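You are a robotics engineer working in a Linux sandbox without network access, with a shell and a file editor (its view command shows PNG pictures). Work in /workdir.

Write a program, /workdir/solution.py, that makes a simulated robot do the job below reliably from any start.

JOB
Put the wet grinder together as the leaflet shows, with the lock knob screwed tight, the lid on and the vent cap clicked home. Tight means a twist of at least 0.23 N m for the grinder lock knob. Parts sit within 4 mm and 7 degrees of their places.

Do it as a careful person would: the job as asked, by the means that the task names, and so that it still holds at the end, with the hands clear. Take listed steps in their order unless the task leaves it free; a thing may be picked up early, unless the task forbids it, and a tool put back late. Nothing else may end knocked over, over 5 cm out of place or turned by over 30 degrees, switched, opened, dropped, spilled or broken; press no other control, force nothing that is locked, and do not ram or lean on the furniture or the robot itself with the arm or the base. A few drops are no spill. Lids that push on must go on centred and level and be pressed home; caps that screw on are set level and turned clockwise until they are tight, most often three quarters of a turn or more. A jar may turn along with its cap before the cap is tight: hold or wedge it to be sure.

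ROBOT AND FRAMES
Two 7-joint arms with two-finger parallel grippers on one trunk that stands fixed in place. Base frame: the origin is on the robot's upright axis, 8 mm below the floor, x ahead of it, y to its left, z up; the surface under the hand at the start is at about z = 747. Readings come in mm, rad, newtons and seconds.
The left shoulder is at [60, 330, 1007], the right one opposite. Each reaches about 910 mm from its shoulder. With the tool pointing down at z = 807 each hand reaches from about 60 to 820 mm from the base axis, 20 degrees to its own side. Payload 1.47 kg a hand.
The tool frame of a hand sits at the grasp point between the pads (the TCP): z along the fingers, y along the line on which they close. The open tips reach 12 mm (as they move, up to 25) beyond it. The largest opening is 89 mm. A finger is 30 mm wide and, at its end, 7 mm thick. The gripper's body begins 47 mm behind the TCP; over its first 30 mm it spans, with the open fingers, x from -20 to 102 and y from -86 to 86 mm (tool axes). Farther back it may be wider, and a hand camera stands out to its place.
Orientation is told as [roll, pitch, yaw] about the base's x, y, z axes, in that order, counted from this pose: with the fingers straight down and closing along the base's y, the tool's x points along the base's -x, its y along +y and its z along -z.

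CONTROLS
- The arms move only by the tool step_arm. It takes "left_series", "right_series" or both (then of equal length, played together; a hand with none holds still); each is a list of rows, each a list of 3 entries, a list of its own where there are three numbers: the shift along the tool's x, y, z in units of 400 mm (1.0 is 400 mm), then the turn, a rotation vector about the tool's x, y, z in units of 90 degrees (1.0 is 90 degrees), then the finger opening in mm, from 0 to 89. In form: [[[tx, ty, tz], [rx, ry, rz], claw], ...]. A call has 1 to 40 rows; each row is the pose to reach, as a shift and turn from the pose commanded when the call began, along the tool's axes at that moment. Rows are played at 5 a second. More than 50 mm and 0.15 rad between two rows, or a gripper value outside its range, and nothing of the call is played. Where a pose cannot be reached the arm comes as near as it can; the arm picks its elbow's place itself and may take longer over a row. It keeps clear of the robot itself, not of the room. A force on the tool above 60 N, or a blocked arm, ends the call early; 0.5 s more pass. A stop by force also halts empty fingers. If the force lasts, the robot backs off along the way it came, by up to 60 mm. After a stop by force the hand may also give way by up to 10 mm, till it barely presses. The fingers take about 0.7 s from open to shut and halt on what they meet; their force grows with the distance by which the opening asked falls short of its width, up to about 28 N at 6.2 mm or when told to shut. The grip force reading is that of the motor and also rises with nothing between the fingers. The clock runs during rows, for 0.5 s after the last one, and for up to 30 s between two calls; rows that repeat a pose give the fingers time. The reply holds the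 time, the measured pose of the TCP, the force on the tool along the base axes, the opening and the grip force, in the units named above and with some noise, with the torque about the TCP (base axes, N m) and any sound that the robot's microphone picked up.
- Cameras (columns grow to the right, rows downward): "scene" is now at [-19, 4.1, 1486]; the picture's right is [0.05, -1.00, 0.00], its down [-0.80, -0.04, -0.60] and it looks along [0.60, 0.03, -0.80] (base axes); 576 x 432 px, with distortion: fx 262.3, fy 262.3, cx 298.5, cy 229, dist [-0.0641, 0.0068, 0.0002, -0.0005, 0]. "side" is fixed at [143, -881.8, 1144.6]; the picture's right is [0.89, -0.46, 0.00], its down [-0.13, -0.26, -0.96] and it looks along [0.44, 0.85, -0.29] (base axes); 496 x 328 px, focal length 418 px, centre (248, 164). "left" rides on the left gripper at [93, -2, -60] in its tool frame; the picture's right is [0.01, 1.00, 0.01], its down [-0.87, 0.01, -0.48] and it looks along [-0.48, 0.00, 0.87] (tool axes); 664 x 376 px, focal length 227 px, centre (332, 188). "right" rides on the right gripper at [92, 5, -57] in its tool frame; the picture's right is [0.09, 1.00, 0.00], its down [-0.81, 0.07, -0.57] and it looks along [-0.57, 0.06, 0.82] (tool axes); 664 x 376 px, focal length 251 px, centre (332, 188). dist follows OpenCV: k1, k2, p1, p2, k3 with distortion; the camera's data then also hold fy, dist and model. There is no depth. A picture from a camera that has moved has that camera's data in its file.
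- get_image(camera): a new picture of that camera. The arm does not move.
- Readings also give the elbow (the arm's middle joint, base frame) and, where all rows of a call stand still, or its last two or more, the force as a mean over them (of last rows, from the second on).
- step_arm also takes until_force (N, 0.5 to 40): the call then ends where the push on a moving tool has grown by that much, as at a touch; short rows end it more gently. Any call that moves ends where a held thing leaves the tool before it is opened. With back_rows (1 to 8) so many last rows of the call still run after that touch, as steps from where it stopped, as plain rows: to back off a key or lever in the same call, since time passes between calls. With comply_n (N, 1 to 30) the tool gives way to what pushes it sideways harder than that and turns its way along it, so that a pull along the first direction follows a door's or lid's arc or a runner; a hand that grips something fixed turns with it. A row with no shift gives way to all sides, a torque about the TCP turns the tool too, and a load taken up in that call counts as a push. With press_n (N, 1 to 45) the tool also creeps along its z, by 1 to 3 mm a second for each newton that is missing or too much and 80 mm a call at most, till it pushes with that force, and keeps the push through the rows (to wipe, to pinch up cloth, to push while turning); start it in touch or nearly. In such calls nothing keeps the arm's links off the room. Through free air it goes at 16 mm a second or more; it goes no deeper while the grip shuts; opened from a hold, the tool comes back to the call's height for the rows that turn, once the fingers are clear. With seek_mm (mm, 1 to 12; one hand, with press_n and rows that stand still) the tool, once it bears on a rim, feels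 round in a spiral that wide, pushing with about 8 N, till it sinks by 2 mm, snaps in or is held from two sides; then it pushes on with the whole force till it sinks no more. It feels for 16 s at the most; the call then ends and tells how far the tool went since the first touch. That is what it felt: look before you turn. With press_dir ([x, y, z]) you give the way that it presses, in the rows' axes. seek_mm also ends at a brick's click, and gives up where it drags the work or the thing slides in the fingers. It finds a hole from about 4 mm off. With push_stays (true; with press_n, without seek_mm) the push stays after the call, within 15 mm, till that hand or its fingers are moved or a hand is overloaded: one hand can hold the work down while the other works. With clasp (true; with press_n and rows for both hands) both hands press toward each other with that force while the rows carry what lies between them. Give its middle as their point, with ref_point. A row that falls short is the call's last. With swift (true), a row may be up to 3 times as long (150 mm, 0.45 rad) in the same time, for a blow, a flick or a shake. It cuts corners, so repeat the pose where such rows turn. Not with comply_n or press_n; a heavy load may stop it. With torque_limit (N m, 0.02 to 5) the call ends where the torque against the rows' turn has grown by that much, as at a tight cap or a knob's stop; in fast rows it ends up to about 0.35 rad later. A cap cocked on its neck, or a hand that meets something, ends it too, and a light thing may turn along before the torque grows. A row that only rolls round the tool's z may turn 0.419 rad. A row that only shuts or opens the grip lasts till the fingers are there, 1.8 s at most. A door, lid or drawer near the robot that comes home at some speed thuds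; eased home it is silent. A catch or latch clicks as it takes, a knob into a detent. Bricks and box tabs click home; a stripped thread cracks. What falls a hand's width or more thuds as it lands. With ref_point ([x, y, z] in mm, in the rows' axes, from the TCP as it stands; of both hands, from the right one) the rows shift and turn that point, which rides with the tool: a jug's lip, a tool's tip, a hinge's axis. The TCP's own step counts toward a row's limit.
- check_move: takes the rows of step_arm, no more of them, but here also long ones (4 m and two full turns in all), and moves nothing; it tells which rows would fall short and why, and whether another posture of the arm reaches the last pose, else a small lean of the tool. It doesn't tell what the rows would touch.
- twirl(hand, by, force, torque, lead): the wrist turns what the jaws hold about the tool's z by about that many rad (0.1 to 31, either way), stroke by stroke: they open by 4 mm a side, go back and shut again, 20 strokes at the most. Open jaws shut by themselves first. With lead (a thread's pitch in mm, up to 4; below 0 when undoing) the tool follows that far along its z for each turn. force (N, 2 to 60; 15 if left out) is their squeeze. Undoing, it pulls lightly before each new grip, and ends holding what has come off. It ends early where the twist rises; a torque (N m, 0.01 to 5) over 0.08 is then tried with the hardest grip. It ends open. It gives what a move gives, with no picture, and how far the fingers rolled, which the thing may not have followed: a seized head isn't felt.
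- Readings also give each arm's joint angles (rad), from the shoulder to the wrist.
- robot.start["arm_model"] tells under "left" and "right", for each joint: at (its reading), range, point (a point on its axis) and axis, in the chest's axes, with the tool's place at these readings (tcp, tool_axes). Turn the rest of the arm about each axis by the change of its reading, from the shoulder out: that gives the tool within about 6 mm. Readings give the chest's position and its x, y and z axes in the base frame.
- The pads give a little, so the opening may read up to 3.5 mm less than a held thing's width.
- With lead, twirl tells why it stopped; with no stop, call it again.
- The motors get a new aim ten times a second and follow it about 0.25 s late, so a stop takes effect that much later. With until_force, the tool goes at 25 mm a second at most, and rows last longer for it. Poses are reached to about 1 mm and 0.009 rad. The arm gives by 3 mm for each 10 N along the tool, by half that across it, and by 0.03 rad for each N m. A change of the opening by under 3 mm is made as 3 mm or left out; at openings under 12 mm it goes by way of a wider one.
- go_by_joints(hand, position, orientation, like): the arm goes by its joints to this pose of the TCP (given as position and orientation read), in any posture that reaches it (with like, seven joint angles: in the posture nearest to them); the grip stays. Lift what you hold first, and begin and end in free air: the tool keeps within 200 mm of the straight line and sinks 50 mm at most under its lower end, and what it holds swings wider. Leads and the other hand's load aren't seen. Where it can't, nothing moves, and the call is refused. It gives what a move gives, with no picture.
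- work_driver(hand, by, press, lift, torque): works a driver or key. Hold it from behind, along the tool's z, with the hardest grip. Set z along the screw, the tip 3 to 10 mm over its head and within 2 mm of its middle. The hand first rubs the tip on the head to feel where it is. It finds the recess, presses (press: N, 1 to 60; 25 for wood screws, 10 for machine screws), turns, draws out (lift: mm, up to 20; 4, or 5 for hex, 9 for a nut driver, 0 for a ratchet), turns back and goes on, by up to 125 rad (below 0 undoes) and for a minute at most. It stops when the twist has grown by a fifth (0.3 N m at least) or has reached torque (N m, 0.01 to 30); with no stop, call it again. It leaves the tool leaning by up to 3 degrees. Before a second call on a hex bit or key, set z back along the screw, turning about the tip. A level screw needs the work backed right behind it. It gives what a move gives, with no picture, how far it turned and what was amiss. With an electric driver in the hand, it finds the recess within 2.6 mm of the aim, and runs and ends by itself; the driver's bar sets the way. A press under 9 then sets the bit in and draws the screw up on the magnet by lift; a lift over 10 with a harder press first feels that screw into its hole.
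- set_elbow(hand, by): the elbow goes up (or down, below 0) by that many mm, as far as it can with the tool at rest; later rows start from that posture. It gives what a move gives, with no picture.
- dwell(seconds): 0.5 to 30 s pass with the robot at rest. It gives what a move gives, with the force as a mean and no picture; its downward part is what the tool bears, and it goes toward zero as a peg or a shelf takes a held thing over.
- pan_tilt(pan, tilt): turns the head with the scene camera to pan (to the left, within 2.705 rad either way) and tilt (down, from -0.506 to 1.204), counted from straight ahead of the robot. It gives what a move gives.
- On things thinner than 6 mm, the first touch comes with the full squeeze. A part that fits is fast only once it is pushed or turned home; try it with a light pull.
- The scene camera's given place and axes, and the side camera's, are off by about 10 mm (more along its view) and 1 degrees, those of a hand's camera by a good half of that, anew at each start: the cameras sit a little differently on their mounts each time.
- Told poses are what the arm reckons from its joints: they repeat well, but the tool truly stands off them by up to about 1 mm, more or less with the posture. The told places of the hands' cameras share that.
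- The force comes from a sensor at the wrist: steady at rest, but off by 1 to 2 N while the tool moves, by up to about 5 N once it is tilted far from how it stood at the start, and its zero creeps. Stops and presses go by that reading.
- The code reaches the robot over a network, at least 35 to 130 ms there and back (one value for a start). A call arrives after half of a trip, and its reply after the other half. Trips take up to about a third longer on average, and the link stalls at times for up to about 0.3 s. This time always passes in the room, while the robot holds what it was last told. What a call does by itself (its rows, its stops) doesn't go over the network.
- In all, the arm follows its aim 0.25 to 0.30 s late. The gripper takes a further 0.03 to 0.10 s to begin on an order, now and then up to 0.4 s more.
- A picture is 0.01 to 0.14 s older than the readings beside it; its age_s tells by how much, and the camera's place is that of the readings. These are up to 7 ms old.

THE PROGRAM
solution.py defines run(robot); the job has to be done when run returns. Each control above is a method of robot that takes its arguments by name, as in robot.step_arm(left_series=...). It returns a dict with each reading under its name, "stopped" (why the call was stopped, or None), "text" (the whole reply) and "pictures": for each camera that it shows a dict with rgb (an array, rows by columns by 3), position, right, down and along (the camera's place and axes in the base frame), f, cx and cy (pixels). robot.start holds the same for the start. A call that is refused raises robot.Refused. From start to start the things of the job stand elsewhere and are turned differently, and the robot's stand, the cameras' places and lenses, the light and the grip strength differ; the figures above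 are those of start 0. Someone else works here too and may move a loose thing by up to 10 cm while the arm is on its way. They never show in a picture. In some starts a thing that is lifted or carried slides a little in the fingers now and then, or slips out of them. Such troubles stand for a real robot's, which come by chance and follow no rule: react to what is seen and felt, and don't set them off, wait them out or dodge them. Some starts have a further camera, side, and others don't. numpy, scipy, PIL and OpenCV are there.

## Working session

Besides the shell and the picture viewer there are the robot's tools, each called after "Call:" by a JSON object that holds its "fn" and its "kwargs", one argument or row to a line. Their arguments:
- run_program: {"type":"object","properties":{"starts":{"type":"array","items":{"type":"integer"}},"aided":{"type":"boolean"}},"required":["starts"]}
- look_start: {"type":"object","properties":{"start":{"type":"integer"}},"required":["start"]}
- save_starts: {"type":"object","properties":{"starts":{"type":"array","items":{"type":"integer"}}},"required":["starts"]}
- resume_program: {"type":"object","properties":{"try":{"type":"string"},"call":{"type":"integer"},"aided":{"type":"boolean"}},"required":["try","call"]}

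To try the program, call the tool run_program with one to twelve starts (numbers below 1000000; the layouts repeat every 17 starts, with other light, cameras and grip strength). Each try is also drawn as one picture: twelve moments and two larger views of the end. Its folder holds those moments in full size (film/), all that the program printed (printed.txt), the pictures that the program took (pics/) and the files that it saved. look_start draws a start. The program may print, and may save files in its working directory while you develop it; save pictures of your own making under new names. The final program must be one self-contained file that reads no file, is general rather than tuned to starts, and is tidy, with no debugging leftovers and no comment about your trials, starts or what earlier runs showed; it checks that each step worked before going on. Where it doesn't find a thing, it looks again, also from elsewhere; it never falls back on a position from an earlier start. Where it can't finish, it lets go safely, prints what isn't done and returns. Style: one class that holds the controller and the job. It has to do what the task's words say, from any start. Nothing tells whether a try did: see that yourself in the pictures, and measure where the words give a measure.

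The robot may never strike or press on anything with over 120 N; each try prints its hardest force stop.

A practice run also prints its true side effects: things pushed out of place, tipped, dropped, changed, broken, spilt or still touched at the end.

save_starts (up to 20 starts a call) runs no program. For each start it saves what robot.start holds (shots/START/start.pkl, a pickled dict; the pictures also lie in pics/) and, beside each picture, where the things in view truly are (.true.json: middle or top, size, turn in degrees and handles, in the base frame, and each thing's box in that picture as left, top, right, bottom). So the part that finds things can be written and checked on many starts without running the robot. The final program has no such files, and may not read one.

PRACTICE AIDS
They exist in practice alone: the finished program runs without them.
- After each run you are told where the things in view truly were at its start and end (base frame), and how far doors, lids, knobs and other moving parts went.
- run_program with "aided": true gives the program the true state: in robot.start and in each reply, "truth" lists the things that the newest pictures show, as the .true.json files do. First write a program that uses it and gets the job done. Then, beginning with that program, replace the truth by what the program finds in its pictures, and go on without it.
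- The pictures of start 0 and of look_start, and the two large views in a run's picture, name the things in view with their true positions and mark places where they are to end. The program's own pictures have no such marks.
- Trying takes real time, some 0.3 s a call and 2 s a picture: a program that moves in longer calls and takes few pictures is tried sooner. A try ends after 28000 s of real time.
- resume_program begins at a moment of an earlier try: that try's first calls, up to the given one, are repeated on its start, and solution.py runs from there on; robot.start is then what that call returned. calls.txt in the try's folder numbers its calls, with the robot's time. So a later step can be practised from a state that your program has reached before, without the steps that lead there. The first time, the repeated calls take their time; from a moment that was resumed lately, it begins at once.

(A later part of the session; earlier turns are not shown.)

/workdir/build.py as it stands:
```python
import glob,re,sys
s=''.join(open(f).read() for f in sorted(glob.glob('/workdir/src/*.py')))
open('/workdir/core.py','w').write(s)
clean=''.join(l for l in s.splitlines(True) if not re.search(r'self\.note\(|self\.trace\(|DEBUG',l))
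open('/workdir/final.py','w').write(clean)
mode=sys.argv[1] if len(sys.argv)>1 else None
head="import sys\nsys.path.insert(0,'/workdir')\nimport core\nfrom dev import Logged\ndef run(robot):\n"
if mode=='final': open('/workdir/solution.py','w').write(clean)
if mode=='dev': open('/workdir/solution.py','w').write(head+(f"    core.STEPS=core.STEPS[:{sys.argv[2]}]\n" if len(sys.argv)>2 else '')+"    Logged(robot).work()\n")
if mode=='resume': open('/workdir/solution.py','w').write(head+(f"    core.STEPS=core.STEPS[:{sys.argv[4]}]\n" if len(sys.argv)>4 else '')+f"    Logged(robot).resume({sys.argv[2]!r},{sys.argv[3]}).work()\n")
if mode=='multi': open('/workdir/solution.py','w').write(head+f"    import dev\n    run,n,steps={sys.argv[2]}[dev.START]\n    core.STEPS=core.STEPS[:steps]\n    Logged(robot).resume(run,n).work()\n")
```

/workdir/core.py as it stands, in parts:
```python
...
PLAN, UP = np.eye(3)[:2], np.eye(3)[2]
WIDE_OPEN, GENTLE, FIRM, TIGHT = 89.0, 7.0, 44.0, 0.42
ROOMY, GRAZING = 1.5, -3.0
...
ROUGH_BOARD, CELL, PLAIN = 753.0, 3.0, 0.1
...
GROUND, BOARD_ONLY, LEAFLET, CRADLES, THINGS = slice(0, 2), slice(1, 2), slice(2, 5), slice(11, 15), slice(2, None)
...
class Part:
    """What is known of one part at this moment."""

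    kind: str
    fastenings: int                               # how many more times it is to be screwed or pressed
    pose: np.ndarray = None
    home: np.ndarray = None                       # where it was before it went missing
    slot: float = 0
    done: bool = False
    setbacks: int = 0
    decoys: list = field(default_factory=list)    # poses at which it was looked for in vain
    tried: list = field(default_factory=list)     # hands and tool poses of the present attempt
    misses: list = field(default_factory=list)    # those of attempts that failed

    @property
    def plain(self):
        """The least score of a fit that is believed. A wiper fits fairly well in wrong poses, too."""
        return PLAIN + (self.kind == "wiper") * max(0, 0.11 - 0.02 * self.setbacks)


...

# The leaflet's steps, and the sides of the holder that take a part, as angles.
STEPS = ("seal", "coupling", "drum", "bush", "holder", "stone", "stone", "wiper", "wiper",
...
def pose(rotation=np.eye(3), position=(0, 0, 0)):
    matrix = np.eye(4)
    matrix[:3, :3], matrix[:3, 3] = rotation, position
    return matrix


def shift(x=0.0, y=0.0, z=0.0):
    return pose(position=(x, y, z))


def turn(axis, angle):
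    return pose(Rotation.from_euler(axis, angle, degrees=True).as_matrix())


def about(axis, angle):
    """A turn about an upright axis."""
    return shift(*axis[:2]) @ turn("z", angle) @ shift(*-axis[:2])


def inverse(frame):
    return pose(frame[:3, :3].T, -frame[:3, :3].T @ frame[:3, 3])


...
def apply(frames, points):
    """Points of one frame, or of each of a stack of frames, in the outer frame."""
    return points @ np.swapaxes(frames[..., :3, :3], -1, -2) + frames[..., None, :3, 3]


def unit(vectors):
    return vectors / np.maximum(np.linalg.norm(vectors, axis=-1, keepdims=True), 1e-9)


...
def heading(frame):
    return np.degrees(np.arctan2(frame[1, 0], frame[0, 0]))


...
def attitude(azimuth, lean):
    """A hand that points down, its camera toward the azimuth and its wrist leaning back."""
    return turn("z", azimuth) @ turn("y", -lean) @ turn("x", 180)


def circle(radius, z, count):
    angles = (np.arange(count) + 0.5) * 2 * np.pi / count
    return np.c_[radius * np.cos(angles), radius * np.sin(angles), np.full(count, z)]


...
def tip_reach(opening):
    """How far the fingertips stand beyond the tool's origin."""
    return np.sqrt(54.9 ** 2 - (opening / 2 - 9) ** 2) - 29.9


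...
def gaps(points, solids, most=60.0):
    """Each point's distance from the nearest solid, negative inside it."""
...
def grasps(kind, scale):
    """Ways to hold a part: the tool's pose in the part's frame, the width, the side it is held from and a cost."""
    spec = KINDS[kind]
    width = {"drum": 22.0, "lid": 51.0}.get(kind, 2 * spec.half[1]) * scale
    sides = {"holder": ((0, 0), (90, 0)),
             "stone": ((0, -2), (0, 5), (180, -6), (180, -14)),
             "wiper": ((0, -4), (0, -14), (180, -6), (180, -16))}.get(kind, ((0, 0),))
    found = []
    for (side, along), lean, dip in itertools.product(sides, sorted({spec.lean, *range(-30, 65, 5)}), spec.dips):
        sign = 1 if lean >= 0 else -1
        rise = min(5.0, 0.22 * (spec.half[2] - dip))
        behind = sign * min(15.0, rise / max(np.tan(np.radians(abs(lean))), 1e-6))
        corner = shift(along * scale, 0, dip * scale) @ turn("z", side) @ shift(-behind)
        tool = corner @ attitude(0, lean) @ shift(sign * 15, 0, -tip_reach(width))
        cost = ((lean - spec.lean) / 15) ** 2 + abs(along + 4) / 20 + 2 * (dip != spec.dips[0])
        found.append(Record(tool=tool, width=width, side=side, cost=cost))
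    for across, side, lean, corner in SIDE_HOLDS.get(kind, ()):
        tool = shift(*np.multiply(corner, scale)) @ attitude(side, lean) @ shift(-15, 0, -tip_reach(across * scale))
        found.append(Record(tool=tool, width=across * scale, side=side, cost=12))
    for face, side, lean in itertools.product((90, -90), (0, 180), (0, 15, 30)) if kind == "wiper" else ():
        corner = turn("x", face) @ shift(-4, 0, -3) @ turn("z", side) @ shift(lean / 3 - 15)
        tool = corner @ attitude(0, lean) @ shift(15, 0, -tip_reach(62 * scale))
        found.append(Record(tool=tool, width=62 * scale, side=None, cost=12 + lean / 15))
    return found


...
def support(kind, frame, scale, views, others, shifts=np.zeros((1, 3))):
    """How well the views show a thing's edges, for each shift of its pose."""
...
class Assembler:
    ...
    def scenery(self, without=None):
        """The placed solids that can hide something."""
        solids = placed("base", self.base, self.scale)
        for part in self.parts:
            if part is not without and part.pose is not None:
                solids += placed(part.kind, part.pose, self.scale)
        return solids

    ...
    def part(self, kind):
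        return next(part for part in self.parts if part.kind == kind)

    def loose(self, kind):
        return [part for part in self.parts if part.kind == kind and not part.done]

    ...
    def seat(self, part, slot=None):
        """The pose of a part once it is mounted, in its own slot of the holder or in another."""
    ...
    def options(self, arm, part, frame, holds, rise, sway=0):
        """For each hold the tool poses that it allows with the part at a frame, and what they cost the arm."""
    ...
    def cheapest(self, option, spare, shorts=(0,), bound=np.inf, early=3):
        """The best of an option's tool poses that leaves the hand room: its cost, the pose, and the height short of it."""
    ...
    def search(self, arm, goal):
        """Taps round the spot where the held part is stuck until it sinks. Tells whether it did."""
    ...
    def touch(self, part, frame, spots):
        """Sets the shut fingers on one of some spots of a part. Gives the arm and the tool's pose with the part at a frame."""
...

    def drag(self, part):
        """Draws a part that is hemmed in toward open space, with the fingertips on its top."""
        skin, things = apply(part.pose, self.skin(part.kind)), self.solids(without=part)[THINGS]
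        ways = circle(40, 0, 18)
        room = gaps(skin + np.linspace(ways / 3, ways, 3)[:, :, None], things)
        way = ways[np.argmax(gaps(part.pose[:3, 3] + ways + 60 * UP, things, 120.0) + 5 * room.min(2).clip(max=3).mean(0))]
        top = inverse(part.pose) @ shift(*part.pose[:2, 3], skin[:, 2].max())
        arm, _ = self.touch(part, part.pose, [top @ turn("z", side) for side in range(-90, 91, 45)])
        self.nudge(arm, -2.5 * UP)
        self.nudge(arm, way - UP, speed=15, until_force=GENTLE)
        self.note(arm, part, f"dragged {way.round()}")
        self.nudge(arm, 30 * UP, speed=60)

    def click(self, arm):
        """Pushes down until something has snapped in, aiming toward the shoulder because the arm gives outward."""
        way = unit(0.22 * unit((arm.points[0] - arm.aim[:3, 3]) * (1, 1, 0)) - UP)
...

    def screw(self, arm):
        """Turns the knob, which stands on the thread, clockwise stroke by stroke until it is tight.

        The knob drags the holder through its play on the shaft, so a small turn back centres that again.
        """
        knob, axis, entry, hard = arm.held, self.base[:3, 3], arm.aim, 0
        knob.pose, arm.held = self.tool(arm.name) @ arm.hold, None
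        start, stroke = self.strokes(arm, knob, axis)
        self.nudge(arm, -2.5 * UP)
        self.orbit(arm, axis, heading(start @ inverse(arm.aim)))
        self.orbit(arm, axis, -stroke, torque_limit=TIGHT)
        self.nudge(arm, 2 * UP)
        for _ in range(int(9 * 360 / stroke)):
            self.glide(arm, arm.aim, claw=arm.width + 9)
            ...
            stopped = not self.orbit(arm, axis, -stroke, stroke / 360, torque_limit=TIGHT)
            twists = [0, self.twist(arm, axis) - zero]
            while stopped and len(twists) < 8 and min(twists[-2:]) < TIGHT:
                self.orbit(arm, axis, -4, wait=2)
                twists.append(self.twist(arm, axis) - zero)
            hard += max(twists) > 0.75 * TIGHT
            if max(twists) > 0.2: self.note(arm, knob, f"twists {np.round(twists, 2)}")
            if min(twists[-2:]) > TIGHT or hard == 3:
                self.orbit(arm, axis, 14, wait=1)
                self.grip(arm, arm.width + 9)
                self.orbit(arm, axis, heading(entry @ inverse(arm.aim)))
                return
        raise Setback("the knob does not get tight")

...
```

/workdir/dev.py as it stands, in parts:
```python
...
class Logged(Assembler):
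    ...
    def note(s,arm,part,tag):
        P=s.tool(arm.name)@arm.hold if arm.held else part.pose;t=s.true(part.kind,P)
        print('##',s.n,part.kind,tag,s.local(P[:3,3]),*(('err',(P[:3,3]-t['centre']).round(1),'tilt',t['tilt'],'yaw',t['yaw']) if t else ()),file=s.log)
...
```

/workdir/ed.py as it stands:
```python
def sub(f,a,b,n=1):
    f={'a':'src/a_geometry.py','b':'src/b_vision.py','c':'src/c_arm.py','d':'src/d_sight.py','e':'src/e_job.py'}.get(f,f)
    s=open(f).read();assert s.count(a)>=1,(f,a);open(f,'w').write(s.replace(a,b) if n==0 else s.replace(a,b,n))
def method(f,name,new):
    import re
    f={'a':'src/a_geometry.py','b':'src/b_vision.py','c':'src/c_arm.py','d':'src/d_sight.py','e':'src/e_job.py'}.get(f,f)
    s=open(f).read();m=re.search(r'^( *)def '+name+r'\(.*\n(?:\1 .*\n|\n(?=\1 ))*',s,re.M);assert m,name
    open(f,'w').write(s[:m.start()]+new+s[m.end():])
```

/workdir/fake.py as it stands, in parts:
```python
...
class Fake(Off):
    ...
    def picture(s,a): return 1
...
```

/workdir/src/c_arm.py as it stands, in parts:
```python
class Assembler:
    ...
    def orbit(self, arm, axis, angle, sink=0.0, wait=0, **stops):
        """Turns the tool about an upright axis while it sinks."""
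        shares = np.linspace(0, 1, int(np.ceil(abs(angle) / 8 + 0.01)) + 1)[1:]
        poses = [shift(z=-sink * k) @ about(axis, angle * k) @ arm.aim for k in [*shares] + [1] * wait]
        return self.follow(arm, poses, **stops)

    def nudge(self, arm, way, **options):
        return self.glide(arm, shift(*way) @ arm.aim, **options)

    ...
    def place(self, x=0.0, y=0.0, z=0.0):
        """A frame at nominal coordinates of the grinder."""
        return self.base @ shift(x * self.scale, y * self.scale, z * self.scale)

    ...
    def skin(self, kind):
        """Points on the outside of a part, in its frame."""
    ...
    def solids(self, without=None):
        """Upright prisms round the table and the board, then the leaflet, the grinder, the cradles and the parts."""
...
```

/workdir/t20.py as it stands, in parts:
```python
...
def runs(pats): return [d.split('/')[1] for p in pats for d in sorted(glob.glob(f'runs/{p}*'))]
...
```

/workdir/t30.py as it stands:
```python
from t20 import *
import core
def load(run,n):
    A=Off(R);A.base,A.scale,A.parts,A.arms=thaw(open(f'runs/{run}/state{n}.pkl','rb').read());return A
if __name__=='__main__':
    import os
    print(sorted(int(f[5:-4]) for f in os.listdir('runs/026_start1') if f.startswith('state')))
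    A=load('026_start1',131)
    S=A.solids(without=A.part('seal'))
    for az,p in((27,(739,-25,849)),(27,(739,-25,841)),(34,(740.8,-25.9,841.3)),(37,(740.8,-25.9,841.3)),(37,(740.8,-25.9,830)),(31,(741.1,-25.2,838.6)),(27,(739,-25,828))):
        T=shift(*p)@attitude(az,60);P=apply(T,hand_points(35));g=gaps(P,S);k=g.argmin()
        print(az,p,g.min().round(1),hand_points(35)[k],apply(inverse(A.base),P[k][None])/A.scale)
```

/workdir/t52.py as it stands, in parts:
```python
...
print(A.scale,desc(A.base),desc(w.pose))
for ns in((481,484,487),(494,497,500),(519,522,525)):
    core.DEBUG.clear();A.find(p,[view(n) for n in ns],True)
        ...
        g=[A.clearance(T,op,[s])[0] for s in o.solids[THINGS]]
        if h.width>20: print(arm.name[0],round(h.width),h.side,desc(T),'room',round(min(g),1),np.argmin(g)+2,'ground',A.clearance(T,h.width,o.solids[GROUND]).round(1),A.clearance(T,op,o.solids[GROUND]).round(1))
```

```bash
cd /workdir && python - <<'E'
from ed import *
sub('a','''    for face, side, lean in itertools.product((90, -90), (0, 180), (0, 15, 30)) if kind == "wiper" else ():
        corner = turn("x", face) @ shift(-4, 0, -3) @ turn("z", side) @ shift(lean / 3 - 15)
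        tool = corner @ attitude(0, lean) @ shift(15, 0, -tip_reach(62 * scale))
        found.append(Record(tool=tool, width=62 * scale, side=None, cost=12 + lean / 15))
''','''    for (across, side, x, z), face, lean in itertools.product(FLAT_HOLDS.get(kind, ()), (90, -90), (0, 15, 30, 45)):
        corner = shift(x * scale, 0, z * scale) @ turn("x", face) @ turn("z", side) @ shift(lean / 3 - 15, 0, -3)
        tool = corner @ attitude(0, lean) @ shift(15, 0, -tip_reach(across * scale))
        found.append(Record(tool=tool, width=across * scale, side=None, cost=12 + lean / 15 + abs(x) / 5))
''')
sub('a','''# The leaflet's steps,''','''# Holds for a part that lies on one of its faces: width, side, and the middle's x and z.
FLAT_HOLDS = {"wiper": [(width, side + flip, x, z) for flip in (0, 180)
                        for width, side, x, z in ((62, 0, -4, 0), (57.5, 90, 1.25, 0), (47.5, 0, 31, 3.75))]}

# The leaflet's steps,''')
E
python build.py; sed -i 's/for ns in((481,484,487),(494,497,500),(519,522,525))/for ns in((481,484,487),(519,522,525))/; s/if h.width>20: print/if h.width>20 and min(g)>-4: print/' t52.py; python t52.py
```

```text
1.0091630977594337 [708.3  -4.8 744.6] az 173 lean 0 roll 0 [756.7 -10.9 878.4] az -7 lean 0 roll 0
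0.42 [ 539.8 -110.1  760.8] 77 -6 [-0.09 -0.97  0.22]
0.42 [ 539.8 -110.1  760.7] 77 -6 [-0.09 -0.97  0.22]
0.35 [ 540.3 -110.3  757.7] 82 -6 [-0.1  -0.99  0.13]
direct None
stop 25.455599757728127 47.9352471435731
direct None
stop 18.37444622056901 58.026878121167435
0.42 [ 539.9 -110.6  759.8] 81 -7 [-0.11 -0.98  0.15]
0.42 [ 539.9 -110.6  759.9] 81 -7 [-0.11 -0.98  0.15]
0.42 [ 539.9 -110.6  759.8] 82 -7 [-0.11 -0.98  0.14]
direct None
stop 17.634971083990852 58.026878121167435
direct None
stop 17.634971083990852 58.026878121167435
l 48 None [ 568.  -114.   783.9] az -6 lean 29 roll 9 room 1.9 6 ground [7.8] [8.3]
l 48 None [ 565.8 -113.8  783.4] az -6 lean 43 roll 9 room 3.9 12 ground [7.7] [8.]
l 58 None [ 542.3 -104.9  782. ] az -97 lean 39 roll 1 room 2.0 11 ground [10.8] [12.1]
l 58 None [ 542.5 -103.2  781.5] az -97 lean 54 roll 1 room -3.9 5 ground [11.6] [12.5]
r 55 -90 [ 539.3 -143.8  782.3] az -97 lean -65 roll 1 room 0.5 26 ground [-40.] [-40.]
r 48 None [ 568.  -114.   783.9] az -6 lean 29 roll 9 room 1.9 6 ground [7.8] [8.3]
r 48 None [ 565.8 -113.8  783.4] az -6 lean 43 roll 9 room 3.9 12 ground [7.7] [8.]
r 58 None [ 542.3 -104.9  782. ] az -97 lean 39 roll 1 room 2.0 11 ground [10.8] [12.1]
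r 58 None [ 542.5 -103.2  781.5] az -97 lean 54 roll 1 room -3.9 5 ground [11.6] [12.5]
```

```bash
cd /workdir && cat > t54.py <<'E'
from t30 import *
import collections
rng=np.random.default_rng(0);C=collections.Counter()
for run in runs(['028']):
    n=int(re.search(r'== (\d+) wiper',open(f'runs/{run}/log.txt').read())[1]);A=load(run,n);p,q=A.loose('wiper');q.pose=None
    S=A.solids(without=p);holds=grasps('wiper',A.scale)
    for k in range(16):
        while True:
            if k%2:
                s=rng.choice([1,-1]);P=A.place(-161+rng.uniform(-15,15),rng.choice([-130.5,-84])+s*rng.uniform(0,12),16)@turn('z',rng.uniform(-15,15))@turn('x',77*s);ok=gaps(apply(P,A.skin('wiper')),S[2:11]+S[13:]).min()>0 and gaps(apply(P,-29*UP),S[2:]).min()>0
            else:
                P=A.place(rng.uniform(-260,-120),rng.uniform(-230,0),4.6)@turn('z',rng.uniform(0,360))@turn('x',rng.choice([87,-87]));ok=gaps(apply(P,A.skin('wiper')),S[THINGS]).min()>0
            if ok: break
        res=[]
        O=[o for arm in A.arms.values() for o in A.options(arm,p,P,holds,50)]
        for A.margin in (ROOMY,GRAZING): res.append(any(A.cheapest(o,8).cost<np.inf for o in O[::-1]))
        C[k%2,*res]+=1
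        if not res[0]: print(run,k%2,res,(apply(inverse(A.base),P[:3,3])[0]/A.scale).round(),round(heading(inverse(A.base)@P)),(inverse(A.base)@P)[:2,2].round(1))
print(C)
E
OMP_NUM_THREADS=1 timeout 570 python t54.py
```

```text
028_start11 1 [False, True] [-156. -127.   16.] 13 [ 0.2 -0.9]
028_start12 0 [False, True] [-229. -102.    5.] 4 [ 0.1 -1. ]
028_start12 1 [False, True] [-154.  -91.   16.] -13 [0.2 1. ]
028_start12 0 [False, True] [-155. -210.    5.] 153 [0.4 0.9]
028_start12 1 [False, True] [-156.  -93.   16.] -12 [0.2 1. ]
028_start5 1 [False, True] [-153.  -89.   16.] -14 [0.2 0.9]
028_start7 1 [False, True] [-153. -123.   16.] 13 [ 0.2 -0.9]
028_start8 1 [False, True] [-149. -120.   16.] -12 [-0.2 -1. ]
Counter({(0, True, True): 94, (1, True, True): 90, (1, False, True): 6, (0, False, True): 2})
```

```bash
cd /workdir && grep -n "def thaw" -A12 truthlib.py; python - <<'E'
from ed import *
sub('a','''    misses: list = field(default_factory=list)    # those of attempts that failed
''','''    misses: list = field(default_factory=list)    # those of attempts that failed
    pulls: list = field(default_factory=list)     # the ways along which it was dragged
''')
method('e','drag','''    def drag(self, part):
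        """Draws a part that is hemmed in toward open space, each time another way, with the fingertips on its top."""
        skin, things = apply(part.pose, self.skin(part.kind)), self.solids(without=part)[THINGS]
        ways = circle(40, 0, 18)
        room = gaps(skin + np.linspace(ways / 3, ways, 3)[:, :, None], things)
        merit = gaps(part.pose[:3, 3] + ways + 60 * UP, things, 120.0) + 5 * room.min(2).clip(max=3).mean(0)
        way = ways[np.argmax(merit - sum(30 * (unit(ways) @ unit(pull) > 0.6) for pull in part.pulls))]
        part.pulls.append(way)
        top = inverse(part.pose) @ shift(*part.pose[:2, 3], skin[:, 2].max())
        arm, _ = self.touch(part, part.pose, [top @ turn("z", side) for side in range(-90, 91, 45)])
        self.nudge(arm, -1.5 * UP)
        self.nudge(arm, way - UP, speed=15, until_force=GENTLE)
        self.note(arm, part, f"dragged {way.round()}")
        self.nudge(arm, 30 * UP, speed=60)
''')
sub('e','''    def screw(self, arm):
        """Turns the knob, which stands on the thread, clockwise stroke by stroke until it is tight.

        The knob drags the holder through its play on the shaft, so a small turn back centres that again.
        """
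''','''    def square_up(self, arm, axis):
        """Eases the tight knob back by the few degrees that it has dragged the holder through its play on the shaft."""
        holder, wipers = self.part("holder"), [part for part in self.parts if part.kind == "wiper"]
        holder.pose, lag = self.seat(holder), 12
        for _ in range(4):
            self.orbit(arm, axis, lag, wait=1)
            view = self.picture(arm)
            score, lag = max((sum(support("wiper", about(axis, -angle) @ self.seat(wiper), self.scale, [view],
                                          self.scenery(without=wiper))[0] for wiper in wipers), angle)
                             for angle in np.arange(-7, 7.1, 0.5))
            self.note(arm, holder, f"lag {lag} score {score:.2f} nominal {heading(holder.pose):.1f}")
            if lag < 1.5 or score < PLAIN:
                break

    def screw(self, arm):
        """Turns the knob, which stands on the thread, clockwise stroke by stroke until it is tight."""
''')
sub('e','''                self.orbit(arm, axis, 14, wait=1)
''','''                self.square_up(arm, axis)
''')
E
echo 'dict(most=8)' > opts.txt; python build.py dev; OMP_NUM_THREADS=1 timeout 300 python fake.py real 0 2>&1 | tail -5
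```

```text
24:def thaw(b):
25-    base,scale,parts,arms=pickle.loads(b)
26-    for p in parts:
27-        if not hasattr(p,'fastenings'): p.fastenings=0 if p.fast else FASTENINGS[p.kind]
28-        if not hasattr(p,'slot'):
29-            p.slot=p.setbacks=0
30-            if p.done and p.kind in SLOTS: p.slot=min(SLOTS[p.kind],key=lambda s:abs((heading(base)+180+s-heading(p.pose)+180)%360-180))
31-    return base,scale,parts,arms
0 [660.   6.] ok [] 0 seaL60 couL45+36 druL40 busL40+21 holL40 stoL0 stoR0 wipL5 wipL15 keeR30 sprR28 colR25 knoL25 stroke135 venR10 lidR30
1 of 1
```

```bash
cd /workdir && sed -i "s/^    for p in parts:\$/    for p in parts:\n        p.__dict__.setdefault('pulls',[])/" truthlib.py && sed -n 24,29p truthlib.py
```

```text
def thaw(b):
    base,scale,parts,arms=pickle.loads(b)
    for p in parts:
        p.__dict__.setdefault('pulls',[])
        if not hasattr(p,'fastenings'): p.fastenings=0 if p.fast else FASTENINGS[p.kind]
        if not hasattr(p,'slot'):
```

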